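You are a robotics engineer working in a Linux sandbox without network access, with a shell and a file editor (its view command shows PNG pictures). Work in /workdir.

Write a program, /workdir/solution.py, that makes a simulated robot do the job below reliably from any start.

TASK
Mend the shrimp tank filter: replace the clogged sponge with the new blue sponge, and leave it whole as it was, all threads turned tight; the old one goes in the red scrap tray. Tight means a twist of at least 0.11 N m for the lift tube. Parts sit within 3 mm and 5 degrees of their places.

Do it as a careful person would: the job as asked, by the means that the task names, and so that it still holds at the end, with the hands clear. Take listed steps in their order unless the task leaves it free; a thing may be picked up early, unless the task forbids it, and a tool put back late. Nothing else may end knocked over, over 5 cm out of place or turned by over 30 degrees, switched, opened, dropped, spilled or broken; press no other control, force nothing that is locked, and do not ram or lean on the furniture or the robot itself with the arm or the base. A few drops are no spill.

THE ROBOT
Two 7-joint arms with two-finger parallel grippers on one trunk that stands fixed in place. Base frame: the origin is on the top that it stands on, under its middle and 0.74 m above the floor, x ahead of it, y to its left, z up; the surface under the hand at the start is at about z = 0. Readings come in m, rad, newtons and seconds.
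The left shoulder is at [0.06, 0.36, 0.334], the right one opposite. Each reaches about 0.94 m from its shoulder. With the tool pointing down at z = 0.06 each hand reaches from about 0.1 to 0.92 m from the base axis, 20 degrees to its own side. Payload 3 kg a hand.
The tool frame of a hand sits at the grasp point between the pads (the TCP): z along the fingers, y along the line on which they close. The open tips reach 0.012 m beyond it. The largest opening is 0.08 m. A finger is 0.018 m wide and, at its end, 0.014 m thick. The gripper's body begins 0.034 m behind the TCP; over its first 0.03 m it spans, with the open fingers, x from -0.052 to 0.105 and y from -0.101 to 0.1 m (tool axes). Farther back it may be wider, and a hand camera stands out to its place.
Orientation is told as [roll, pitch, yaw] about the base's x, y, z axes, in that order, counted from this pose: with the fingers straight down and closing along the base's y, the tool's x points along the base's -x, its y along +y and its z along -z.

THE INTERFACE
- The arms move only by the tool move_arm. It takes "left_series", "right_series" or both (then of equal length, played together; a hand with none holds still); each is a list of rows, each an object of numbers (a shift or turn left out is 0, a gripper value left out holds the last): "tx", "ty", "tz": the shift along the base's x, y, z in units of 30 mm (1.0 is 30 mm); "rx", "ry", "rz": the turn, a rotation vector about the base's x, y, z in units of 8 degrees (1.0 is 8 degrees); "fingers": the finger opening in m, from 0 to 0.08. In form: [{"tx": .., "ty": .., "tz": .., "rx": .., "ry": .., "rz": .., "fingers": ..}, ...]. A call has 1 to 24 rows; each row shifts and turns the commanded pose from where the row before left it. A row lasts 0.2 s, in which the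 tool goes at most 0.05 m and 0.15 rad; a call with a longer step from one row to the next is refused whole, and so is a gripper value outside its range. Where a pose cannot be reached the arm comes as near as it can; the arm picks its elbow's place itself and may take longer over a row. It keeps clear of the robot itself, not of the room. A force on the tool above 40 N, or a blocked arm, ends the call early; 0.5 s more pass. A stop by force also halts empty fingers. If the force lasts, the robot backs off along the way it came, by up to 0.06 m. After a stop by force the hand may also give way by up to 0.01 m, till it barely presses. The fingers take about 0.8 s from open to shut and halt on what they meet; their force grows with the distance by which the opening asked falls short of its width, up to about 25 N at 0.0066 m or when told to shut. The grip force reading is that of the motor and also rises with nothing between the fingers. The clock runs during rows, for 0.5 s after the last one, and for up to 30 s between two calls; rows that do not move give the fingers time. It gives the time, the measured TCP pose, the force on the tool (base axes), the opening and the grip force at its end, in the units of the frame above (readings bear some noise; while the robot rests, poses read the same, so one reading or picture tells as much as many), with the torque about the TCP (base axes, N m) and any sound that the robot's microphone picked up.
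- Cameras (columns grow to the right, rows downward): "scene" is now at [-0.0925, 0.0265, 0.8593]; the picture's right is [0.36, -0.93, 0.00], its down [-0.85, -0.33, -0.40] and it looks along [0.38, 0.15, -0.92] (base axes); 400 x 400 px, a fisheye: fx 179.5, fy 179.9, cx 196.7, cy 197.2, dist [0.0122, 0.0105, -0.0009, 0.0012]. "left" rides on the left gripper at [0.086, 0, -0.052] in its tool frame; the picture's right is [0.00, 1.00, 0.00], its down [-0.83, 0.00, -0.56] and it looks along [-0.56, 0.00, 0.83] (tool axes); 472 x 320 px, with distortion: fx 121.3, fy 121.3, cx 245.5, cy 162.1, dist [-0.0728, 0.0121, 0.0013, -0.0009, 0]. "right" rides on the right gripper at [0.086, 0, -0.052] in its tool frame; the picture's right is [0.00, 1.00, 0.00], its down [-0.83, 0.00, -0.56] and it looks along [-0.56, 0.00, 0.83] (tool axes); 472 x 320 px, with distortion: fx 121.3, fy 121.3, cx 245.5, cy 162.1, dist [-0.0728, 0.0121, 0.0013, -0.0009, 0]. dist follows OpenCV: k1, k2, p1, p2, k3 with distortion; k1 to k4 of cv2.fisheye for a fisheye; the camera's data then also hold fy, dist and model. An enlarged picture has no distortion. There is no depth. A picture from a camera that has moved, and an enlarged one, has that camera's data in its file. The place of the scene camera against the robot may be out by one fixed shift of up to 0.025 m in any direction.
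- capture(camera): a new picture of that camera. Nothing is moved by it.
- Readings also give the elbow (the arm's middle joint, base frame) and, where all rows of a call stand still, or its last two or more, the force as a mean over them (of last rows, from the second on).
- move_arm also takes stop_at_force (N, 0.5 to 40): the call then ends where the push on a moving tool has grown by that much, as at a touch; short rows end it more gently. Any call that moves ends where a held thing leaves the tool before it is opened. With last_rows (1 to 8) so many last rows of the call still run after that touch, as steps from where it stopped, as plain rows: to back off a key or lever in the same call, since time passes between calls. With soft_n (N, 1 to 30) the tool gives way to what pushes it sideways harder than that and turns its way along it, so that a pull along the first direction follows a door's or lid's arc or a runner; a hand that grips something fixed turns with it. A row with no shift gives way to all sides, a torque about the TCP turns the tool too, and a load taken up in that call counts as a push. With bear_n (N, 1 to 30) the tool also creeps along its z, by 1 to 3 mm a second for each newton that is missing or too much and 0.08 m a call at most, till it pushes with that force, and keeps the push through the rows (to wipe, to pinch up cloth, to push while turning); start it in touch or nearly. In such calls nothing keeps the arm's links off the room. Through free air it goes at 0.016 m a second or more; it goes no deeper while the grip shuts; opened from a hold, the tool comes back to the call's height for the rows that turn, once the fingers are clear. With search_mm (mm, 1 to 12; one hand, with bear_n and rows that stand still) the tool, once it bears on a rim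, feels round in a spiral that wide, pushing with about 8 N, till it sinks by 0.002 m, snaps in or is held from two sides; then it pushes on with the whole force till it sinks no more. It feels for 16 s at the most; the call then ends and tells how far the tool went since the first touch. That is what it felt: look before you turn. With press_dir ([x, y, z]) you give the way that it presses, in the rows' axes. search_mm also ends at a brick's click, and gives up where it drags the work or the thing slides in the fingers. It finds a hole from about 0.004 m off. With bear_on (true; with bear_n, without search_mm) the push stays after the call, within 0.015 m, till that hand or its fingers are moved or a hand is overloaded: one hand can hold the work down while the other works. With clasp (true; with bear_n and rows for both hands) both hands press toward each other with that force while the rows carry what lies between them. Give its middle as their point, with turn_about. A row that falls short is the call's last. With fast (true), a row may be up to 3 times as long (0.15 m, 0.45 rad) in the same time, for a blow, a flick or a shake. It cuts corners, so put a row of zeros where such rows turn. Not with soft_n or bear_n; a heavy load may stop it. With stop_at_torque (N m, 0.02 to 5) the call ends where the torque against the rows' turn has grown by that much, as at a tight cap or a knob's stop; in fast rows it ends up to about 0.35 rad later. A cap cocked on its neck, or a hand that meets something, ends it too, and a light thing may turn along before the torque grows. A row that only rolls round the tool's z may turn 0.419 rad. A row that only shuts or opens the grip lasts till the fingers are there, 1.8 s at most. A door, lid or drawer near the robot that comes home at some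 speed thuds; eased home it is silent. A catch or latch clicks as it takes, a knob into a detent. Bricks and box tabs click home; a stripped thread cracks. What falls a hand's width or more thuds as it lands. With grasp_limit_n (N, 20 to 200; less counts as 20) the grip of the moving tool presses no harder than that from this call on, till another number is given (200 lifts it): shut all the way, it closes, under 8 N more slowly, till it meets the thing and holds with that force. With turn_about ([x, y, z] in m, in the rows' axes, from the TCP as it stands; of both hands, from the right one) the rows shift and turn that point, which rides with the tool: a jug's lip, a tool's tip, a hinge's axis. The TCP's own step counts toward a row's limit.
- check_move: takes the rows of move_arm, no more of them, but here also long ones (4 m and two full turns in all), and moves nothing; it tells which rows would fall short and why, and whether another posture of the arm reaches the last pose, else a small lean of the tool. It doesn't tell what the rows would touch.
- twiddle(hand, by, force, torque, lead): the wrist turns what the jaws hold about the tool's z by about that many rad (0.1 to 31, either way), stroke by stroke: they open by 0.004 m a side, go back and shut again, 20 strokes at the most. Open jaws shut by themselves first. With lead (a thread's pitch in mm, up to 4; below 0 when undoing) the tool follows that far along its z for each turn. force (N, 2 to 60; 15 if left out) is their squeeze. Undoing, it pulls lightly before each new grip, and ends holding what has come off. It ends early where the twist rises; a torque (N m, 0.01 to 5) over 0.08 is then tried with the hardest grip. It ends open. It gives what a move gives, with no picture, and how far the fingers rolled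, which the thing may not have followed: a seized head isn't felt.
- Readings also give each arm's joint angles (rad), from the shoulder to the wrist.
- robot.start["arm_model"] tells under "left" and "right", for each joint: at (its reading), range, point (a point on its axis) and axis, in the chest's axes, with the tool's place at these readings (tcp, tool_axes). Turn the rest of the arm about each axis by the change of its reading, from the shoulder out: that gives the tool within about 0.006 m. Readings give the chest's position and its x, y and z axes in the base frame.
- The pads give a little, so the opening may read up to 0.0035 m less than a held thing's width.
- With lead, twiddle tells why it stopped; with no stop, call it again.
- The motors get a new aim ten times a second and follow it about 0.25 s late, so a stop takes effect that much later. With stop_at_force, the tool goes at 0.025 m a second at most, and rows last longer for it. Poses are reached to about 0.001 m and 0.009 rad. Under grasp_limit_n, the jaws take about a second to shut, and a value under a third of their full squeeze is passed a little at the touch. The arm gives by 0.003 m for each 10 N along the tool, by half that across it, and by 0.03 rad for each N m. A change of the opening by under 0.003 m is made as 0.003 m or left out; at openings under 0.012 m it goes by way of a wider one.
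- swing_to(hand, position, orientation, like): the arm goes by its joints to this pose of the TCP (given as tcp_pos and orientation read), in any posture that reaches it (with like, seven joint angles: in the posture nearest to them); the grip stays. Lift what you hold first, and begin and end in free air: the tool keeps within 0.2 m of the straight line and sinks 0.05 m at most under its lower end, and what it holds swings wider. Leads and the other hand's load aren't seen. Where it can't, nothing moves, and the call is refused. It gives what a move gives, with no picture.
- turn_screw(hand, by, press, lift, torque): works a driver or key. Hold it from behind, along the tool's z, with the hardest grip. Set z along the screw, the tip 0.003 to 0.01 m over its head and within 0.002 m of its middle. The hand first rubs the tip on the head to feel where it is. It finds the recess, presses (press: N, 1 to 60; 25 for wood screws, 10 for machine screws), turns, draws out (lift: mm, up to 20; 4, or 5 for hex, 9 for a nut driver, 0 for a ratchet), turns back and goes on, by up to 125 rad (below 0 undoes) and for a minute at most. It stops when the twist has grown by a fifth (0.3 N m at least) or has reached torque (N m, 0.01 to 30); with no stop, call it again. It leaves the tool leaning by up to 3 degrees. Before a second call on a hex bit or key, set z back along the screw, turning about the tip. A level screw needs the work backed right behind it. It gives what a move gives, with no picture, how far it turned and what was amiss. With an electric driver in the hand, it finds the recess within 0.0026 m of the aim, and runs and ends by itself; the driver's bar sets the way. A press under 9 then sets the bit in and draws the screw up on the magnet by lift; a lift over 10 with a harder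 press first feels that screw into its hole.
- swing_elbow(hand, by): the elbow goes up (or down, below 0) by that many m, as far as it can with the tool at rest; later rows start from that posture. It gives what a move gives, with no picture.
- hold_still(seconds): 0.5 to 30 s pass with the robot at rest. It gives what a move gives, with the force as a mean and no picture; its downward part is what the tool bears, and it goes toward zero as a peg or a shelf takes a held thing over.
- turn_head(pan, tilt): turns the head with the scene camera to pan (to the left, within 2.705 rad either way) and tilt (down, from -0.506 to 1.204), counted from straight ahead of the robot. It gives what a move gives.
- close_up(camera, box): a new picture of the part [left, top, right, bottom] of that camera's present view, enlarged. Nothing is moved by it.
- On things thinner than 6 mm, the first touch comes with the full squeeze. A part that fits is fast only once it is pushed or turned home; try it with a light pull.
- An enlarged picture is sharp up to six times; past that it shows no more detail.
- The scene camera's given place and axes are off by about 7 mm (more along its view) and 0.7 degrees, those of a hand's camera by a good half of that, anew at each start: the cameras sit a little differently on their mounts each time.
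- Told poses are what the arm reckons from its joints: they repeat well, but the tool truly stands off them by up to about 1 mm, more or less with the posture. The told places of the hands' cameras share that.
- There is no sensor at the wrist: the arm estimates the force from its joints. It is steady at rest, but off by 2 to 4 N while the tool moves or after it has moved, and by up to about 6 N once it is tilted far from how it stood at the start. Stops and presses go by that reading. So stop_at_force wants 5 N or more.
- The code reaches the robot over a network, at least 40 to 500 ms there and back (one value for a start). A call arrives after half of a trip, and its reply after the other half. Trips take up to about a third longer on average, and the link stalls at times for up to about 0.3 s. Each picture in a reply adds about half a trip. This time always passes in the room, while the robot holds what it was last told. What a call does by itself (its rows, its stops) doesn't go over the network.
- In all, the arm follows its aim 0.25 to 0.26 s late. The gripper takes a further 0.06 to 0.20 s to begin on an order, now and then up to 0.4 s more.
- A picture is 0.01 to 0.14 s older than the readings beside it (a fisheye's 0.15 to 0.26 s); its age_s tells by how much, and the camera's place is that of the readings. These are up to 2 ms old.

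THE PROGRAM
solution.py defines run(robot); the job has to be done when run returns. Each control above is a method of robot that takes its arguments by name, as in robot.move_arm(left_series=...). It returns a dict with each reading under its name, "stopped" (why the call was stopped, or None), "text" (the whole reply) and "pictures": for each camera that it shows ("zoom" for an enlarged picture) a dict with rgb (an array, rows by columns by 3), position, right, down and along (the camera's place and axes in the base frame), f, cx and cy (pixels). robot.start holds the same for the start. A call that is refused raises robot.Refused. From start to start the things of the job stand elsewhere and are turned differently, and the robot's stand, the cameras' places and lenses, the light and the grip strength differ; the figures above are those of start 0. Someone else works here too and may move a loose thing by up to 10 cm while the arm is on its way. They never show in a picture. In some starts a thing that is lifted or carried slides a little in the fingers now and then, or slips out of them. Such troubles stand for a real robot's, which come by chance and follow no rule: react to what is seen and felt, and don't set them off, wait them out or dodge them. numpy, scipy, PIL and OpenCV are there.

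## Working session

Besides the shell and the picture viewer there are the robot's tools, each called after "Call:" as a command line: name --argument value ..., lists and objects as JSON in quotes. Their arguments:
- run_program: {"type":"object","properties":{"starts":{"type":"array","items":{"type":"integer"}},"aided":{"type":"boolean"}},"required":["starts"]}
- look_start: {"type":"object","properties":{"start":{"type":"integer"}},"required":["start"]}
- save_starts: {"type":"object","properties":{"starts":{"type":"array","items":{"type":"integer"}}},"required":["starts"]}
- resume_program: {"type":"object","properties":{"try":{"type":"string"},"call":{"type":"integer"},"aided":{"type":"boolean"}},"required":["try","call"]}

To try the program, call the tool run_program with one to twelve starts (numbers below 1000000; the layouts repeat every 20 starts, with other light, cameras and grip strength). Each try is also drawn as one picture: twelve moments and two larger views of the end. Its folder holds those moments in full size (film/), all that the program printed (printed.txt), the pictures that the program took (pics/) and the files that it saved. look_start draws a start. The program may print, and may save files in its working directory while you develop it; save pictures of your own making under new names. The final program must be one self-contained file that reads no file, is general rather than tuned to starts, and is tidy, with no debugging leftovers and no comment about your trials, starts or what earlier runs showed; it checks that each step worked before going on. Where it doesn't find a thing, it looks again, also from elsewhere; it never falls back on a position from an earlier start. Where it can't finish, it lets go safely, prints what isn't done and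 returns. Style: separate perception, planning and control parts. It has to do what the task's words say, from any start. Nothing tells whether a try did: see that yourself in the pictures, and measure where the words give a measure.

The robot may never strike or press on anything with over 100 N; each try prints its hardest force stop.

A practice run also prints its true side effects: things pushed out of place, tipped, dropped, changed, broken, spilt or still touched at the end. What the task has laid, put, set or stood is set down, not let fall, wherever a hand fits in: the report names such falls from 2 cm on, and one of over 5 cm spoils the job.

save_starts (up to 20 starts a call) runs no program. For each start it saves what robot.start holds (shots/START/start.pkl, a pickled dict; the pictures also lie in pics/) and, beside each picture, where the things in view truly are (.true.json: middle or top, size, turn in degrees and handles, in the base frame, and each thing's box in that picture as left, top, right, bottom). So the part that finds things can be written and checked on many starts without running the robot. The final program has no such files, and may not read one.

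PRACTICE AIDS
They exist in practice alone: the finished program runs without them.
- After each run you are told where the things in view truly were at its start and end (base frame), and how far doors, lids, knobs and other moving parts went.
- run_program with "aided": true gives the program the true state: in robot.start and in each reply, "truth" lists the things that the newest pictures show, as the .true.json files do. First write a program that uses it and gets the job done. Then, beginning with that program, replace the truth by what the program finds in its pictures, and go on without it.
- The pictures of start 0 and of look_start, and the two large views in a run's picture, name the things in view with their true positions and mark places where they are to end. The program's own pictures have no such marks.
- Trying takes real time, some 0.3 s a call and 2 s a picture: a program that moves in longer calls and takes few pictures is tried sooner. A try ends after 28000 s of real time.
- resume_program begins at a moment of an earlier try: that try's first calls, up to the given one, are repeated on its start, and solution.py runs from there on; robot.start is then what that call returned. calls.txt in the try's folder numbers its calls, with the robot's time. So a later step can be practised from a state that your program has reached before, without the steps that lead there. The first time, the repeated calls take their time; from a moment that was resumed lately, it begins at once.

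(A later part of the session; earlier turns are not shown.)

```bash
cd /workdir && cat src/a_head.py src/b1_fit.py
```

```text
"""Mends the shrimp tank filter with the right arm.

The lift tube is unscrewed, the top plate and the white sponge are laid aside, the clogged sponge goes
into the scrap tray, and the filter is built up again round the blue sponge and screwed tight.
Everything is found with the right hand's camera. Lengths are in m, angles in rad, in the base frame.
"""
import math
from collections import Counter, namedtuple
from functools import partial
from itertools import islice

import cv2
import numpy as np
from scipy import ndimage
from scipy.optimize import least_squares
from scipy.spatial.transform import Rotation

# ======================================================================================
# The things and the hand
# ======================================================================================

UP = np.array([0.0, 0.0, 1.0])
deg = math.radians

# A turned shape about its z axis. Solids are (bore, radius, bottom, top), rims (radius, height).
Shape = namedtuple("Shape", "solids rims")
# How a part is taken: the TCP's height over its underside and distance short of its axis, the hand's
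# tilt, the opening to come with, and the opening while it is carried.
Grip = namedtuple("Grip", "height short tilt wide shut")
# A part of the filter; seat is the height of its underside when it is in its place.
Part = namedtuple("Part", "name colour radius height seat soft shape grip")
# A shape in the room: the middle of its underside, and its axes as columns.
Body = namedtuple("Body", "shape pos axes")
# The hand: the TCP, the azimuth of the tool's x, and the fingers' tilt from straight down toward it.
Pose = namedtuple("Pose", "pos heading tilt")
# The scrap tray: its middle on the table and the azimuth of its long side.
Tray = namedtuple("Tray", "pos azimuth")

BORE = 0.009
STEM_TOP = 0.136
SHOULDER = 0.120
THREAD_LEAD = 0.003 / (2 * math.pi)
THREAD_LENGTH = 0.009
TRAY_HALF = np.array([0.07, 0.06])
TRAY_RIM, TRAY_FLOOR = 0.03, 0.004
SLIDING_GRIP = 0.0506  # the opening that holds a sponge without clamping it on the stem


def sponge(name, colour, height, seat, grip_height):
    low, high = 0.001, height - 0.001
    shape = Shape(((BORE, 0.028, low, high),), ((0.028, low), (0.028, high), (BORE, 0.0), (BORE, height)))
    return Part(name, colour, 0.028, height, seat, True, shape, Grip(grip_height, 0.003, deg(45), 0.08, 0.046))


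OLD = sponge("clogged sponge", "brown", 0.036, 0.044, 0.021)
NEW = sponge("blue sponge", "blue", 0.036, 0.044, 0.021)
WHITE = sponge("white sponge", "white", 0.026, 0.080, 0.018)
PLATE = Part("top plate", "dark", 0.028, 0.016, 0.106, False,
             Shape(((BORE, 0.028, 0.0, 0.004), (BORE, 0.015, 0.004, 0.016)),
                   ((0.028, 0.0), (0.028, 0.004), (0.015, 0.016), (BORE, 0.016))),
             Grip(0.0185, 0.0, 0.0, 0.06, 0.029))
UPTURNED = PLATE._replace(shape=Shape(((BORE, 0.015, 0.0, 0.012), (BORE, 0.028, 0.012, 0.016)),
                                      ((0.015, 0.0), (0.028, 0.012), (0.028, 0.016), (BORE, 0.016))),
                          grip=Grip(0.019, 0.0, 0.0, 0.08, 0.055))
TUBE = Part("lift tube", "green", 0.016, 0.070, 0.122, False,
            Shape(((0.0, 0.016, 0.0, 0.0175), (0.0, 0.0105, 0.0175, 0.070)),
                  ((0.016, 0.0), (0.016, 0.0175), (0.0105, 0.070), (0.0075, 0.070))),
            Grip(0.048, 0.0, 0.0, 0.05, 0.020))
FOOT = Shape(((0.0, 0.0575, 0.004, 0.0065), (0.0, 0.028, 0.020, 0.040), (0.0, 0.008, 0.040, SHOULDER),
              (0.0, 0.0057, SHOULDER, 0.135)),
             ((0.0575, 0.0065), (0.028, 0.040), (0.008, SHOULDER), (0.0051, STEM_TOP)))
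REBUILT = (NEW, WHITE, PLATE, TUBE)


class Setback(Exception):
    """A step went wrong in a way that a new look and a new attempt may mend."""


def sides_of(part):
    """The ways up in which a part may be found, as far as they differ."""
    return (PLATE, UPTURNED) if part in (PLATE, UPTURNED) else (part,)


def wrap(angle):
    return (angle + math.pi) % (2 * math.pi) - math.pi


def level(azimuth):
    return np.array([math.cos(azimuth), math.sin(azimuth), 0.0])


def turned(rotvec):
    return Rotation.from_rotvec(rotvec).as_matrix()


def span(a, b):
    """The distance between points as seen from above."""
    return np.linalg.norm((np.asarray(a) - b)[..., :2], axis=-1)


def tool_axes(heading, tilt):
    x = math.cos(tilt) * level(heading) + math.sin(tilt) * UP
    z = math.sin(tilt) * level(heading) - math.cos(tilt) * UP
    return np.column_stack([x, np.cross(z, x), z])


def standing(shape, pos):
    return Body(shape, np.asarray(pos, float), np.eye(3))


def middle(part, body):
    return body.pos + body.axes[:, 2] * part.height / 2


def upended(part, body, shape):
    """The same body, described from its other end."""
    return Body(shape, body.pos + body.axes[:, 2] * part.height, body.axes * [-1, 1, -1])


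def lean_of(body):
    return math.acos(np.clip(body.axes[2, 2], -1, 1))


def hull_points(body):
    """Points all round the outside of a body."""
    a = np.linspace(0, 2 * math.pi, 16, endpoint=False)
    rings = [np.c_[r * np.cos(a), r * np.sin(a), np.full(len(a), z)]
             for _, r, bottom, top in body.shape.solids for z in (bottom, (bottom + top) / 2, top)]
    return body.pos + np.vstack(rings) @ body.axes.T


def hand_boxes(opening):
    """Boxes round the fingers, palm, camera and wrist, as x, y and z ranges in the tool frame."""
    half = opening / 2
    boxes = []
    for side in (-1, 1):
        boxes.append(((-0.009, 0.009), sorted((side * half, side * (half + 0.014))), (-0.010, 0.012)))
        boxes.append(((-0.011, 0.011), sorted((side * half, side * (half + 0.028))), (-0.034, -0.010)))
    boxes += [((-0.020, 0.020), (-0.103, 0.103), (-0.060, -0.034)),
              ((-0.030, 0.030), (-0.103, 0.103), (-0.100, -0.060)),
              ((-0.052, -0.028), (-0.017, 0.017), (-0.085, -0.047)),
              ((0.020, 0.073), (-0.015, 0.015), (-0.085, -0.060)),
              ((0.073, 0.108), (-0.022, 0.022), (-0.085, -0.049)),
              ((-0.046, 0.046), (-0.090, 0.090), (-0.140, -0.100)),
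              ((-0.060, 0.060), (-0.060, 0.060), (-0.270, -0.140))]
    return np.array(boxes)


# ======================================================================================
# Perception
# ======================================================================================

# The result of laying a model on a picture: where it is and how well its edges match, from 0 to 1.
Match = namedtuple("Match", "body score")


def sample(image, pixels):
    """The image's values at pixels given as an array of (column, row) pairs."""
    count = pixels.size // 2
    grid = np.resize(pixels.astype(np.float32), (count // 256 + 1, 256, 2))
    values = cv2.remap(image, grid, None, cv2.INTER_LINEAR, borderMode=cv2.BORDER_REPLICATE)
    return values.reshape(-1, image.shape[2])[:count].reshape(pixels.shape[:-1] + image.shape[2:])


class View:
    """One picture of the hand's camera, and how the hand stood for it."""

    def __init__(self, picture, tool_pos, tool_frame, opening, mount):
        self.picture = picture
        self.tool_pos, self.tool_frame, self.opening = tool_pos, tool_frame, opening
        self.image = cv2.GaussianBlur(np.asarray(picture["rgb"], np.float32), (0, 0), 0.9)
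        self.size = np.array(self.image.shape[1::-1])
        self.grains = {}
        self.seat_camera(mount)

    def seat_camera(self, mount):
        """Corrects the told place of the camera by the mount's shift and turn, in the camera's axes."""
        told = np.column_stack([self.picture[k] for k in ("right", "down", "along")])
        self.pos = self.picture["position"] + told @ mount[:3]
        self.axes = told @ turned(mount[3:])

    def project(self, points):
        p = self.picture
        local = (points - self.pos) @ self.axes
        x, y = (np.clip(local[..., k] / np.maximum(local[..., 2], 1e-4), -3.0, 3.0) for k in (0, 1))
        if p.get("dist") is not None:
            k1, k2, p1, p2, k3 = p["dist"]
            rr = x * x + y * y
            gain = 1 + rr * (k1 + rr * (k2 + rr * k3))
            x, y = x * gain + 2 * p1 * x * y + p2 * (rr + 2 * x * x), y * gain + 2 * p2 * x * y + p1 * (rr + 2 * y * y)
        return np.stack([p["cx"] + p["f"] * x, p["cy"] + p.get("fy", p["f"]) * y], -1)

    def scale(self, point):
        """Pixels to the metre at a point."""
        return self.picture["f"] / max((point - self.pos) @ self.axes[:, 2], 0.02)

    def shows(self, points, bodies=()):
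        """Which points lie in the frame and are hidden neither by the hand nor by the bodies."""
        pixels = self.project(points)
        seen = ((pixels > 2) & (pixels < self.size - 3)).all(1)
        start = (points - self.tool_pos) @ self.tool_frame
        ray = (self.pos - points) @ self.tool_frame + 1e-9
        for box in hand_boxes(self.opening)[:6]:
            a, b = (box[:, 0] - 0.002 - start) / ray, (box[:, 1] + 0.002 - start) / ray
            seen &= np.minimum(a, b).max(1).clip(0) >= np.maximum(a, b).min(1).clip(None, 1)
        for body in bodies:
            inverse = np.linalg.inv(body.axes).T
            start, ray = (points - body.pos) @ inverse, (self.pos - points) @ inverse + 1e-9
            nearest = -(start[:, :2] * ray[:, :2]).sum(1) / (ray[:, :2] ** 2).sum(1)
            for bore, radius, bottom, top in body.shape.solids:
                enter, leave = np.sort([(z - start[:, 2]) / ray[:, 2] for z in (bottom + 2e-4, top - 2e-4)], 0).clip(0, 1)
                off = [span(start + t[:, None] * ray, 0) for t in (enter, leave, np.clip(nearest, enter, leave))]
                seen &= ~((leave > enter) & (off[2] < radius - 2e-4) & (np.maximum(off[0], off[1]) > bore + 2e-4))
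        return seen

    def grain(self, blur):
        """At each pixel the direction of the edge there, as a doubled angle, shrunk where it is faint."""
        blur = max(1, round(blur))
        if blur not in self.grains:
            image = np.sqrt(self.image + 4) * 16
            dx, dy = (cv2.Sobel(image, -1, *order, scale=1 / 8) for order in ((1, 0), (0, 1)))
            tensor = np.dstack([(dx * dx - dy * dy).sum(2), (2 * dx * dy).sum(2), (dx * dx + dy * dy).sum(2)])
            tensor = cv2.GaussianBlur(tensor, (0, 0), blur)
            self.grains[blur] = tensor[..., :2] / (tensor[..., 2:] + 3 * np.median(tensor[..., 2]))
        return self.grains[blur]


def outline(view, body, others=()):
    """The visible rims and side lines of a body: points and their tangents, in the body's own frame."""
    points, tangents = [], []
    for radius, height in body.shape.rims:
        a = np.linspace(0, 2 * math.pi, int(24 + 1400 * radius), endpoint=False)
        points.append(np.c_[radius * np.cos(a), radius * np.sin(a), np.full(len(a), height)])
        tangents.append(np.c_[-np.sin(a), np.cos(a), np.zeros(len(a))])
    eye = np.linalg.solve(body.axes, view.pos - body.pos)
    for _, radius, bottom, top in body.shape.solids:
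        steep = span(eye, 0) / np.linalg.norm(eye - UP * top)
        heights = np.linspace(bottom, top, int((top - bottom) * steep / 0.002) + 2)[1:-1]
        if span(eye, 0) > 1.2 * radius and len(heights):
            for side in (-1, 1):
                a = math.atan2(eye[1], eye[0]) + side * math.acos(radius / span(eye, 0))
                points.append(radius * level(a) + heights[:, None] * UP)
                tangents.append(np.tile(UP, (len(heights), 1)))
    points, tangents = np.vstack(points), np.vstack(tangents)
    seen = view.shows(body.pos + points @ body.axes.T, [body, *others])
    return points[seen], tangents[seen]


def trace(view, bodies, blockers=()):
    """The bodies' outlines in a view: own-frame points for each body, room points, pixel normals."""
    own, points, tips = [], [], []
    for k, body in enumerate(bodies):
        local, tangents = outline(view, body, [*bodies[:k], *bodies[k + 1:], *blockers])
        own.append(local)
        points.append(body.pos + local @ body.axes.T)
        tips.append(points[-1] + 1e-4 * tangents @ body.axes.T)
    points = np.vstack(points)
    along = view.project(np.vstack(tips)) - view.project(points)
    return own, points, np.c_[along[:, 1], -along[:, 0]] / (np.linalg.norm(along, axis=1, keepdims=True) + 1e-12)


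def edge_scores(view, bodies, shifts, blur, blockers=()):
    """How well the picture's edges run along the bodies' outline, for each shift of the bodies."""
    _, points, normals = trace(view, bodies, blockers)
    if len(points) < 15:
        return np.zeros(len(shifts))
    grain = sample(view.grain(blur * view.scale(points.mean(0))), view.project(points + shifts[:, None]))
    doubled = np.c_[normals[:, 0] ** 2 - normals[:, 1] ** 2, 2 * normals[:, 0] * normals[:, 1]]
    return (grain * doubled).sum(2).mean(1)


def shift_grid(reach, step, *directions):
    ticks = np.arange(-reach, reach + step / 2, step)
    return np.stack(np.meshgrid(*[ticks] * len(directions)), -1).reshape(-1, len(directions)) @ np.array(directions)


def find_edges(view, pixels, normals, reach):
    """The strongest nearby edge along each normal, to a fraction of a pixel, and its weight."""
    steps = np.arange(-math.ceil(reach) - 1, math.ceil(reach) + 1.1, 0.5)
    line = pixels[:, None] + steps[:, None] * normals[:, None]
    sideways = normals[:, None, ::-1] * [1, -1]
    profile = sum(sample(view.image, line + k * sideways) for k in (-1.5, 0.0, 1.5)) / 3
    slope = np.linalg.norm(profile[:, 2:] - profile[:, :-2], axis=2)
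    before, at, after = slope[:, :-2], slope[:, 1:-1], slope[:, 2:]
    merit = np.where((at >= before) & (at > after), at, 0) * np.exp(-(steps[2:-2] / reach) ** 2)
    pick = np.arange(len(pixels)), merit.argmax(1)
    offset = steps[2:-2][pick[1]] + 0.25 * (before - after)[pick] / np.minimum((before - 2 * at + after)[pick], -1e-6)
    weight = np.where(merit[pick] > 0, at[pick] ** 2 / (at[pick] ** 2 + 9), 0)
    return pixels + np.where(weight > 0, offset, 0)[:, None] * normals, weight


def fit_edges(views, place, spread, blockers=(), start=0.0, reaches=(0.002, 0.001, 0.0006, 0.0004)):
    """Finds the numbers for which place(numbers, k), a list of bodies, lies on the edges of view k.

    The numbers are expected to lie within their spread of zero.
    """
    spread = np.array(spread, float)
    x = start / spread
    for reach in reaches:
        marks = []
        for k, view in enumerate(views):
            own, points, normals = trace(view, place(x * spread, k), blockers)
            if len(points) >= 15:
                pixels = max(1.5, reach * view.scale(points.mean(0)))
                marks.append((k, own, normals, pixels / 3, *find_edges(view, view.project(points), normals, pixels)))
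        if not marks:
            break

        def misses(y):
            found = []
            for k, own, normals, unit, edges, _ in marks:
                points = np.vstack([b.pos + local @ b.axes.T for b, local in zip(place(y * spread, k), own)])
                found.append(((views[k].project(points) - edges) * normals).sum(1) / unit)
            return np.concatenate(found)

        miss = misses(x)
        slopes = np.column_stack([(misses(x + 0.01 * e) - miss) / 0.01 for e in np.eye(len(x))])
        step = np.zeros(len(x))
        for _ in range(6):
            weight = 0.3 * np.concatenate([m[5] for m in marks]) / (1 + (miss + slopes @ step) ** 2)
            step = -np.linalg.solve((slopes.T * weight) @ slopes + np.eye(len(x)), (slopes.T * weight) @ miss + x)
        x = x + step
    return x * spread


def judged(view, bodies, blockers=()):
    return Match(bodies[0], edge_scores(view, bodies, np.zeros((1, 3)), 0.0, blockers)[0])


def moved(bodies, shift):
    return [b._replace(pos=b.pos + shift) for b in bodies]


def fit_level(view, bodies, reach, blockers=(), rise=1e-6):
    """Slides bodies over the table, by up to reach, until they lie on the picture's edges."""
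    step = max(0.001, 1 / view.scale(bodies[0].pos), reach / 12)
    shifts = shift_grid(reach, step, level(0), level(math.pi / 2))
    bodies = moved(bodies, shifts[edge_scores(view, bodies, shifts, 0.7 * step, blockers).argmax()])
    shift = fit_edges([view], lambda x, _: moved(bodies, x), [0.003, 0.003, rise], blockers)
    return judged(view, moved(bodies, shift), blockers)


def resting(part, spot, azimuth, lean):
    """A part with its middle over a spot, leaning toward an azimuth and just touching the spot's level."""
    axes = turned(lean * level(azimuth + math.pi / 2))
    body = Body(part.shape, spot - axes[:, 2] * part.height / 2, axes)
    return body._replace(pos=body.pos + UP * (spot[2] - hull_points(body)[:, 2].min()))


def fit_loose(view, part, spot, reach, blockers=()):
    """Finds a part near a spot, whether it stands there or has fallen over."""
    upright = fit_level(view, [standing(part.shape, spot)], reach, blockers)
    if upright.score > 0.72:
        return upright
    leans = [deg(15), deg(35), deg(60), deg(96 if part is TUBE else 90)]
    guesses = [resting(part, spot, a, lean) for lean in leans for a in np.arange(0, 2 * math.pi, deg(15))]
    shifts = shift_grid(reach, 0.002, level(0), level(math.pi / 2))
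    scores = np.array([edge_scores(view, [guess], shifts, 0.0015, blockers) for guess in guesses])
    matches = [upright._replace(score=upright.score + 0.05)]
    for k in np.argsort(-scores.max(1))[:5]:
        guess = guesses[k]
        centre = middle(part, guess) + shifts[scores[k].argmax()]

        def place(x, _):
            axes = turned(guess.axes[:, :2] @ x[3:]) @ guess.axes
            return [Body(part.shape, centre + x[:3] - axes[:, 2] * part.height / 2, axes)]

        numbers = fit_edges([view], place, [0.003, 0.003, 0.003, 0.15, 0.15], blockers,
                            reaches=(0.003, 0.002, 0.002, 0.001, 0.0006))
        matches.append(judged(view, place(numbers, 0), blockers))
    return max(matches, key=lambda m: m.score)


def fit_held(view, part, guess, blockers=(), wide=False):
    """Finds a part between the fingers, where it may have slid or turned about the line of the grip."""
    x, y, z = view.tool_frame.T
    axis = guess.axes[:, 2] - y * (guess.axes[:, 2] @ y)
    axis /= np.linalg.norm(axis)
    squash = min(1.0, view.opening / (2 * part.radius)) if part.soft else 1.0

    def posed(shift, lean, roll=0.0, wider=0.0, longer=0.0):
        turn = turned(y * lean + np.cross(y, axis) * roll)
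        axes = turn @ np.column_stack([np.cross(y, axis) * (1 + longer), y * (squash + wider), axis])
        return Body(part.shape, view.tool_pos + shift + turn @ (guess.pos - view.tool_pos), axes)

    shifts = shift_grid(0.016 if wide else 0.004, 0.001, x, z)
    leans = np.arange(-deg(40), deg(41), deg(5)) if wide else [0.0]
    scores = np.array([edge_scores(view, [posed(0, lean)], shifts, 0.0007, blockers) for lean in leans])
    soft = 0.02 if part.soft else 1e-6
    matches = []
    for k in np.argsort(-scores.max(1))[:3]:
        shift, lean = shifts[scores[k].argmax()], leans[k]
        place = lambda v, _: [posed(shift + view.tool_frame @ v[:3], lean + v[3], *v[4:])]
        numbers = fit_edges([view], place, [0.003, 0.002, 0.003, 0.05, 0.01, soft, soft], blockers)
        matches.append(judged(view, place(numbers, 0), blockers))
    return max(matches, key=lambda m: m.score)


def fit_mount(views, bodies):
    """Finds how the camera truly sits on the hand from several views of the filter as it stands.

    The numbers are the mount's shift and turn, the filter's shift, and a small shift for each view,
    as the arm's told poses are a little off.
    """
    spread = np.array([0.003] * 3 + [0.006] * 3 + [0.01] * 2 + [0.0003] * (3 * len(views)))
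    shifts = shift_grid(0.016, 0.002, *np.eye(3))
    ends = bodies[0].pos + UP * np.array([[0.0], [STEM_TOP]])
    seen = [view.project(ends + shifts[edge_scores(view, bodies, shifts, 0.0014).argmax()]) for view in views]

    def shift_in(x, k):
        views[k].seat_camera(x[:6])
        return np.r_[x[6:8], 0] + x[8 + 3 * k:11 + 3 * k]

    def misses(y):
        pixels = [view.project(ends + shift_in(y * spread, k)) for k, view in enumerate(views)]
        return np.r_[y, np.ravel([(a - b) / view.scale(ends[0]) / 0.0015 for a, b, view in zip(pixels, seen, views)])]

    def place(x, k):
        return moved(bodies, shift_in(x, k))

    rough = least_squares(misses, np.zeros(len(spread)), loss="soft_l1").x * spread
    x = fit_edges(views, place, spread, start=rough, reaches=(0.003, 0.002, 0.002, 0.001, 0.0006, 0.0004, 0.0004))
    return x[:6], [judged(view, place(x, k)) for k, view in enumerate(views)]
```

```bash
cd /workdir && cat src/b2_find.py src/c_plan.py
```

```text
# Tests on the redness, blueness and lightness of a place, each as a logarithm against the bare table's.
COLOURS = {
    "bare": lambda r, b, light: (abs(r) < 0.05) & (abs(b) < 0.06),
    "red": lambda r, b, light: r > 0.55,
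    "blue": lambda r, b, light: (r < -0.35) & (b > 0.65),
    "green": lambda r, b, light: (r < -0.5) & (b < 0.55) & (light > -1.8),
    "brown": lambda r, b, light: (r > 0.03) & (r < 0.45) & (b < -0.25),
    "white": lambda r, b, light: (abs(r) < 0.15) & (b > 0.06) & (b < 0.35) & (light > -0.3),
    "grey": lambda r, b, light: (abs(r) < 0.25) & (b > 0.06) & (b < 0.4) & (light < -0.2),
    "dark": lambda r, b, light: (r < 0.1) & (b < 0.75) & (((b > -0.1) & (light < -0.75)) | ((b > 0.06) & (light < -0.35))),
}


def tints(view, points):
    red, green, blue = np.log(sample(view.image, view.project(points)) + 4).T
    return np.column_stack([red - green, blue - (red + green) / 2, (red + green + blue) / 3])


class Table:
    """A map of the table top, drawn from wide views by the table's own colour."""

    CELL = 0.005

    def __init__(self):
        x, y = np.meshgrid(np.arange(-0.1, 0.95, self.CELL), np.arange(-0.6, 0.75, self.CELL), indexing="ij")
        self.cells = np.column_stack([x.ravel(), y.ravel(), np.zeros(x.size)])
        self.bare = np.zeros(x.shape, bool)
        self.layers = []
        self.room = np.zeros(x.shape)
        self.patch = self.cells[span(self.cells, [0.33, -0.05, 0.0]) < 0.25][::7]

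    def coloured(self, view, colour, points):
        """Which of the points a wide view shows in that colour."""
        patch = self.patch[view.shows(self.patch)]
        if len(patch) < 30:
            return np.zeros(len(points), bool)
        seen = view.shows(points)
        if seen.any():
            seen[seen] = COLOURS[colour](*(tints(view, points[seen]) - np.median(tints(view, patch), axis=0)).T)
        return seen

    def layer(self, view, colour, height):
        return self.coloured(view, colour, self.cells + UP * height).reshape(self.bare.shape)

    def add(self, view):
        self.layers.append((view, self.layer(view, "bare", 0.0)))
        self.bare |= self.layers[-1][1]

    def settle(self, bodies, covered):
        """Works out the free top by a vote of the views. The (place, radius) pairs in covered belong to it."""
        votes = sum(np.where(bare, 1, -1) * view.shows(self.cells, bodies).reshape(bare.shape) for view, bare in self.layers)
        top = self.bare & (votes >= 0)
        for pos, radius in covered:
            top |= (span(self.cells, pos) < radius).reshape(top.shape)
        labels, count = ndimage.label(ndimage.binary_opening(top, iterations=2))
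        if not count:
            raise Setback("the table is not seen")
        top = ndimage.binary_fill_holes(labels == np.bincount(labels[labels > 0]).argmax())
        self.room = (ndimage.distance_transform_edt(top) - ndimage.distance_transform_edt(~top)) * self.CELL
        self.patch = self.cells[(self.bare & (self.room > 0.02)).ravel()][::7]

    def room_at(self, points):
        """How far inside the free top the points lie, as seen from above."""
        index = np.round((points[:, :2] - self.cells[0, :2]) / self.CELL).astype(int)
        return self.room[tuple(np.clip(index, 0, np.array(self.room.shape) - 1).T)]

    def spots(self, view, colour, radius, height, known=()):
        """Where things of that colour and size seem to stand among the known bodies, the likeliest first."""
        layer = self.layer(view, colour, height)
        layer[layer] = view.shows(self.cells[layer.ravel()], known)
        blobs = ndimage.gaussian_filter(layer.astype(float), 0.6 * radius / self.CELL)
        around = ndimage.gaussian_filter(self.bare.astype(float), (0.03 + radius) / self.CELL)
        on_table = (around > 0.25) & (self.room > -0.01)
        peaks = np.flatnonzero((blobs == ndimage.maximum_filter(blobs, 9)) & (blobs > 0.15) & on_table)
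        return self.cells[peaks[np.argsort(-(blobs * around).ravel()[peaks])]]

    def find_tray(self, view):
        """The tray's middle and the azimuth of its long side, or None."""
        for spot in self.spots(view, "red", 0.05, TRAY_RIM / 2)[:2]:
            points = spot + shift_grid(0.12, 0.002, level(0), level(math.pi / 2))
            red = self.coloured(view, "red", points + UP * TRAY_RIM) & self.coloured(view, "red", points + UP * TRAY_FLOOR)
            red = ndimage.binary_opening(red.reshape(math.isqrt(len(red)), -1), iterations=1).ravel()
            if red.sum() > 1000:
                middle, sides, angle = cv2.minAreaRect(points[red, :2].astype(np.float32) * 1000)
                if np.abs(np.sort(sides)[::-1] / 2000 - TRAY_HALF).max() < 0.008:
                    return Tray(np.r_[middle, 0.0] / 1000, deg(angle if sides[0] > sides[1] else angle + 90))
        return None


# ======================================================================================
# Planning
# ======================================================================================

# A part in the hand: the middle of its underside in the tool frame, and the hand's tilt that stands it up.
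Hold = namedtuple("Hold", "part offset tilt")

ARM_BASE = Shape(((0.0, 0.065, 0.0, 0.42),), ())
UPRIGHT = deg(8)


def box_points(box, step):
    ticks = [np.linspace(lo, hi, math.ceil((hi - lo) / step) + 1) for lo, hi in box]
    grid = np.stack(np.meshgrid(*ticks, indexing="ij"), -1)
    skin = np.ones(grid.shape[:3], bool)
    skin[1:-1, 1:-1, 1:-1] = False
    return grid[skin]


def hand_points(opening, hold=None):
    """Points all over the hand and what it holds, in the tool frame."""
    clouds = [box_points(box, 0.03 if box[2, 0] < -0.12 else 0.012) for box in hand_boxes(opening)]
    if hold:
        clouds.append(hull_points(held_body(hold, np.zeros(3), np.eye(3))))
    return np.vstack(clouds)


def held_body(hold, tool_pos, tool_frame):
    return Body(hold.part.shape, tool_pos + tool_frame @ hold.offset, tool_frame @ tool_axes(0.0, hold.tilt).T)


def hold_of(part, body, tool_pos, tool_frame):
    """How a body sits in the hand once the fingers have centred it."""
    if part.soft and body.axes[:, 2] @ tool_frame[:, 2] > 0:
        body = upended(part, body, part.shape)
    axis = body.axes[:, 2] @ tool_frame
    return Hold(part, (body.pos - tool_pos) @ tool_frame * [1, 0, 1], math.atan2(axis[0], -axis[2]))


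def usual_hold(part, **changes):
    grip = part.grip._replace(**changes)
    return Hold(part, np.array([grip.short, 0.0, -grip.height]) @ tool_axes(0.0, grip.tilt), grip.tilt)


def holds_for(part, on_stem):
    """The ways to take an upright part that suit what is to be done with it next."""
    if part is UPTURNED and on_stem:
        return [usual_hold(part, height=0.014, short=0.005, tilt=deg(tilt)) for tilt in (88, 78)]
    if part is OLD and not on_stem:
        return [usual_hold(part, short=0.0, tilt=0.0)]
    return [usual_hold(part)]


def resting_hold(hold):
    """A hold as it counts for setting down: where the hand cannot tilt far enough, the part is rested on its edge."""
    cloud = hand_points(0.08)
    palm = cloud[cloud[:, 2] < -0.03]
    for tilt in np.linspace(hold.tilt, 0.0, 50):
        frame = tool_axes(0.0, tilt)
        body = held_body(hold, np.zeros(3), frame)
        lowest = hull_points(body)[:, 2].min()
        if (palm @ frame[2]).min() > lowest + 0.003:
            break
    return hold if tilt == hold.tilt else Hold(hold.part, np.r_[body.pos[:2], lowest] @ frame, tilt)


def release_opening(part):
    return 0.068 if part.soft else part.grip.wide


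def placing(hold, pos, heading):
    """The hand's pose that stands a held part upright at a place."""
    return Pose(pos - tool_axes(heading, hold.tilt) @ hold.offset, heading, hold.tilt)


def placed_points(cloud, pose):
    return pose.pos + cloud @ tool_axes(pose.heading, pose.tilt).T


def between(a, b, u):
    return Pose(a.pos + u * (b.pos - a.pos), a.heading + u * (b.heading - a.heading), a.tilt + u * (b.tilt - a.tilt))


def raised(pose, height):
    return pose._replace(pos=pose.pos + height * UP)


def turn_between(a, b):
    return math.hypot(a.heading - b.heading, a.tilt - b.tilt)


def corner(a, b):
    """The distance from a block, given the distances beyond two of its faces."""
    return np.hypot(np.maximum(a, 0), np.maximum(b, 0)) + np.minimum(np.maximum(a, b), 0)


def body_gap(body, points):
    local = (points - body.pos) @ body.axes
    out = span(local, 0)
    return min(corner(out - radius, np.maximum(bottom - local[:, 2], local[:, 2] - top)).min()
               for _, radius, bottom, top in body.shape.solids)


def beyond_rim(tray, points):
    """How far outside the tray's rim points lie, as seen from above."""
    sides = np.column_stack([level(tray.azimuth), level(tray.azimuth + math.pi / 2)])
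    return (np.abs((points - tray.pos) @ sides) - TRAY_HALF).max(-1)


class World:
    """What is known of where everything is."""

    def __init__(self, start):
        self.left_shoulder, self.right_shoulder = (
            np.add(start["chest position"], start["arm_model"][side]["point"][0]) for side in ("left", "right"))
        self.table = Table()
        self.mapped = False
        self.filter = None
        self.filter_moved = True
        self.tray = None
        self.stack = [OLD, WHITE, PLATE, TUBE]
        self.loose = {}
        self.hold = None
        self.laid_in_tray = False
        self.tube_rise = 0.0
        self.tight = False

    def filter_bodies(self, pos=None):
        pos = self.filter if pos is None else pos
        return [standing(FOOT, pos)] + [standing(part.shape, pos + UP * (part.seat + self.tube_rise * (part is TUBE)))
                                        for part in self.stack]

    def bodies(self, without=()):
        """The filter and the loose parts."""
        fitted = [] if self.filter is None or FOOT in without else self.filter_bodies()
        return fitted + [body for part, body in self.loose.items() if part not in without]

    def draw_map(self):
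        covered = [(self.filter, 0.07), (self.tray.pos, 0.085)] + [(body.pos, 0.04) for body in self.loose.values()]
        self.table.settle(self.bodies(), covered)
        self.mapped = True

    def missing(self):
        """The parts whose place is not known."""
        known = [part.name for part in (*self.stack, *self.loose, *(self.hold or [])[:1])]
        return [part for part in (OLD, *REBUILT) if part.name not in known]

    def fits_next(self, part):
        """Whether the stack reaches just up to a part's seat."""
        return math.isclose(part.seat, NEW.seat + sum(below.height for below in self.stack))

    def in_tray(self, pos):
        return self.tray is not None and beyond_rim(self.tray, pos) < -0.015

    def scrapped(self):
        return self.laid_in_tray and OLD in self.loose and self.in_tray(middle(OLD, self.loose[OLD]))

    def next_to_take(self):
        loose = [part for part in self.loose if part is not OLD]
        astray = [part for part, body in self.loose.items() if self.on_stem(body.pos)]
        astray += [part for part in loose if self.in_tray(middle(part, self.loose[part]))]
        if astray:
            return astray[0]
        if not self.scrapped():
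            return self.stack[-1] if OLD in self.stack else OLD
        return next(filter(self.fits_next, loose), None)

    def body_of(self, part):
        return self.loose.get(part) or standing(part.shape, self.filter + UP * part.seat)

    def forget(self, part):
        self.loose.pop(part, None)
        if part in self.stack:
            self.stack.remove(part)
        if part is OLD:
            self.laid_in_tray = False

    def on_stem(self, pos):
        return span(pos, self.filter) < 0.012

    def bearing(self, pos):
        """The direction from the right shoulder to a place."""
        return math.atan2(pos[1] - self.right_shoulder[1], pos[0] - self.right_shoulder[0])

    def clearance(self, points, without=()):
        """The least distance of points from things. Whatever borders the free top is taken as a steep slope."""
        bodies = self.bodies(without) + [standing(ARM_BASE, self.left_shoulder * [1, 1, 0])]
        gaps = [body_gap(body, points) for body in bodies]
        if self.tray is not None:
            out = beyond_rim(self.tray, points)
            gaps.append(corner(np.maximum(out, -0.005 - out), points[:, 2] - TRAY_RIM).min())
        if self.mapped:
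            slope = (points[:, 2] + 2 * self.table.room_at(points)) / math.sqrt(5)
            gaps.append(np.maximum(slope, points[:, 2] - 0.28).min())
        return min(gaps)


def gap_along(world, poses, cloud, without=(), enough=-1.0):
    """The least clearance on the way through poses; it gives up once that falls under enough."""
    gap = 1.0
    for a, b in zip(poses, poses[1:]):
        steps = 1 + int(max(np.linalg.norm(b.pos - a.pos) / 0.015, turn_between(a, b) / 0.12))
        for u in np.linspace(0, 1, steps + 1):
            gap = min(gap, world.clearance(placed_points(cloud, between(a, b, u)), without))
            if gap < enough:
                return gap
    return gap


def clear_routes(world, start, goal, cloud):
    """Routes that rise, cross and come down again without touching anything, the lowest first."""
    wanted = min(0.02, *(world.clearance(placed_points(cloud, p)) - 0.002 for p in (start, goal)))
    low, high = sorted((start.pos[2], goal.pos[2]))
    low = min(high, max(low, 0.12 if abs(start.tilt - goal.tilt) > deg(50) else 0.06))
    for z in [*np.arange(low, high, 0.03), *np.arange(high, max(high, 0.33) + 0.03, 0.03)]:
        a, b = (raised(p, max(0, z - p.pos[2])) for p in (start, goal))
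        aside = between(a, b, 0.5).pos
        outward = (aside - world.left_shoulder) * [1, 1, 0]
        aside = aside + outward * max(0, 0.26 / np.linalg.norm(outward) - 1)
        for turn in ([], [b._replace(pos=a.pos)], [a._replace(pos=b.pos)], [a._replace(pos=aside), b._replace(pos=aside)]):
            route = [start, a, *turn, b, goal]
            if gap_along(world, route, cloud, enough=wanted) >= wanted:
                yield [q for p, q in zip(route, route[1:]) if np.linalg.norm(p.pos - q.pos) + turn_between(p, q) > 1e-6]


def headings(world, pos, tilt):
    """Headings that the wrist may manage at a place, each with how awkward it is."""
    turns, easiest = (range(40, 321, 10), 75) if abs(tilt) > deg(20) else (range(80, 351, 10), 95)
    return [(world.bearing(pos) + deg(turn), 4e-5 * abs(turn - easiest)) for turn in turns]


def rank_poses(world, options, cloud, rise, without=(), least=0.003):
    """Sorts (pose, awkwardness) options by the room that the hand has on its way down."""
    gaps = [gap_along(world, [pose, raised(pose, rise)], cloud, without, least) for pose, _ in options]
    order = sorted(range(len(options)), key=lambda k: options[k][1] - min(gaps[k], 0.022))
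    return [options[k][0] for k in order if gaps[k] >= least]


def varied(poses):
    """The first few of the ranked poses, and after them only such as differ widely from those before."""
    chosen = poses[:6]
    for pose in poses[6:]:
        if all(turn_between(pose, other) > deg(18) for other in chosen):
            chosen.append(pose)
    return chosen[:20]


def upright_options(world, hold, pos):
    return [(placing(hold, pos, heading), cost) for heading, cost in headings(world, pos, hold.tilt)]


def awkward_options(body, point, ways, opening):
    """Grips round a point of a body, for (heading, awkwardness) pairs, at each tilt that clears it and the table."""
    cloud, options = hand_points(opening), []
    for heading, cost in ways:
        for tilt in map(deg, (-38, -33, -27, -20, -10, 0, 15, 30, 45, 52)):
            points = placed_points(cloud, Pose(point, heading, tilt))
            lift = max(0.0, 0.003 - points[:, 2].min())
            if lift < 0.007 and body_gap(body, points + lift * UP) > 0.002:
                options.append((Pose(point + lift * UP, heading, tilt), cost + 0.3 * lift + 0.003 * abs(tilt)))
    return options


def stand_up_options(world, part, body):
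    """Grips for a part that has fallen over or is hemmed in, from which it can be stood up elsewhere."""
    cloud, options = hand_points(part.grip.wide), []
    ends = [body, upended(part, body, part.shape)] if part.soft and lean_of(body) > deg(60) else [body]
    for end in ends:
        ways = headings(world, end.pos, 0.0)
        if lean_of(end) > UPRIGHT:
            toward, least = math.atan2(end.axes[1, 2], end.axes[0, 2]), world.bearing(end.pos) + deg(20)
            ways = [(least + (heading - least) % (2 * math.pi), 0.0) for heading in (toward, toward + math.pi)]
        point = end.pos + end.axes[:, 2] * (part.grip.height + (0.004 if part.soft else 0.0))
        for pose, cost in awkward_options(end, point, ways, part.grip.wide):
            hold = hold_of(part, end, pose.pos, tool_axes(pose.heading, pose.tilt))
            if deg(-45) < hold.tilt < deg(80) and placed_points(cloud, placing(hold, np.zeros(3), 0.0))[:, 2].min() > 0.004:
                options.append((pose, cost + 0.008 * max(0.0, -hold.tilt)))
    return options


def dragging_options(world, part, body):
    """Grips that need only bring a part away from where it lies: the jaws will turn it as they shut."""
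    toward = math.atan2(body.axes[1, 2], body.axes[0, 2])
    askew = [(heading, cost, abs(math.sin(heading - toward)) * math.sin(lean_of(body)))
             for heading, cost in headings(world, body.pos, math.pi / 4)]
    ways = [(heading, cost + 0.01 * skew) for heading, cost, skew in askew if part is not TUBE or skew < 0.8]
    return awkward_options(body, middle(part, body), ways, 0.08)


def fit_for_stem(world, hold):
    """Whether a part, held as it is, can be taken right down the stem."""
    part = hold.part
    pose = placing(hold, world.filter + UP * part.seat, 0.0)
    height, off_axis = pose.pos[2] - part.seat, span(pose.pos, world.filter)
    if not part.soft:
        return abs(hold.tilt) < deg(10) and off_axis < 0.005 and -0.008 < height - part.grip.height < 0.012
    gap = body_gap(standing(FOOT, world.filter), placed_points(hand_points(SLIDING_GRIP), pose))
    return gap > 0.001 and off_axis < 0.009 and 0.015 < height < part.height + 0.001


def free_spots(world, part):
    """Places on the bare table to lay a part aside, near the filter but with room for the hand."""
    spots = world.table.cells[::3]
    reach = span(spots, world.right_shoulder)
    margins = [world.table.room_at(spots) - 0.11, reach - 0.36, 0.72 - reach, span(spots, world.left_shoulder) - 0.24,
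               span(spots, 0) - 0.23, span(spots, world.filter) - 0.16,
               span(spots, world.tray.pos) - (0.16 if part is TUBE else 0.14)]
    margins += [span(spots, body.pos) - (0.15 if TUBE in (part, other) else 0.125) for other, body in world.loose.items()]
    cost = span(spots, world.filter) - 20 * np.minimum(np.min(margins, axis=0), 0)
    for _ in range(4):
        spot = spots[cost.argmin()]
        yield spot
        cost = cost + 10 * (span(spots, spot) < 0.06)


def tray_options(world, hold):
    """Poses that set the held sponge on the tray's floor, or a little short of it if the rim is in the way."""
    along, across = level(world.tray.azimuth), level(world.tray.azimuth + math.pi / 2)
    options = []
    for a in (-0.02, 0.0, 0.02):
        for b in (-0.012, 0.0, 0.012):
            for short in (0.0, 0.005):
                pos = world.tray.pos + a * along + b * across + UP * (TRAY_FLOOR + short)
                options += [(pose, cost + 0.05 * math.hypot(a, b) + 1.5 * short)
                            for pose, cost in upright_options(world, hold, pos)[1::2]]
    return options
```

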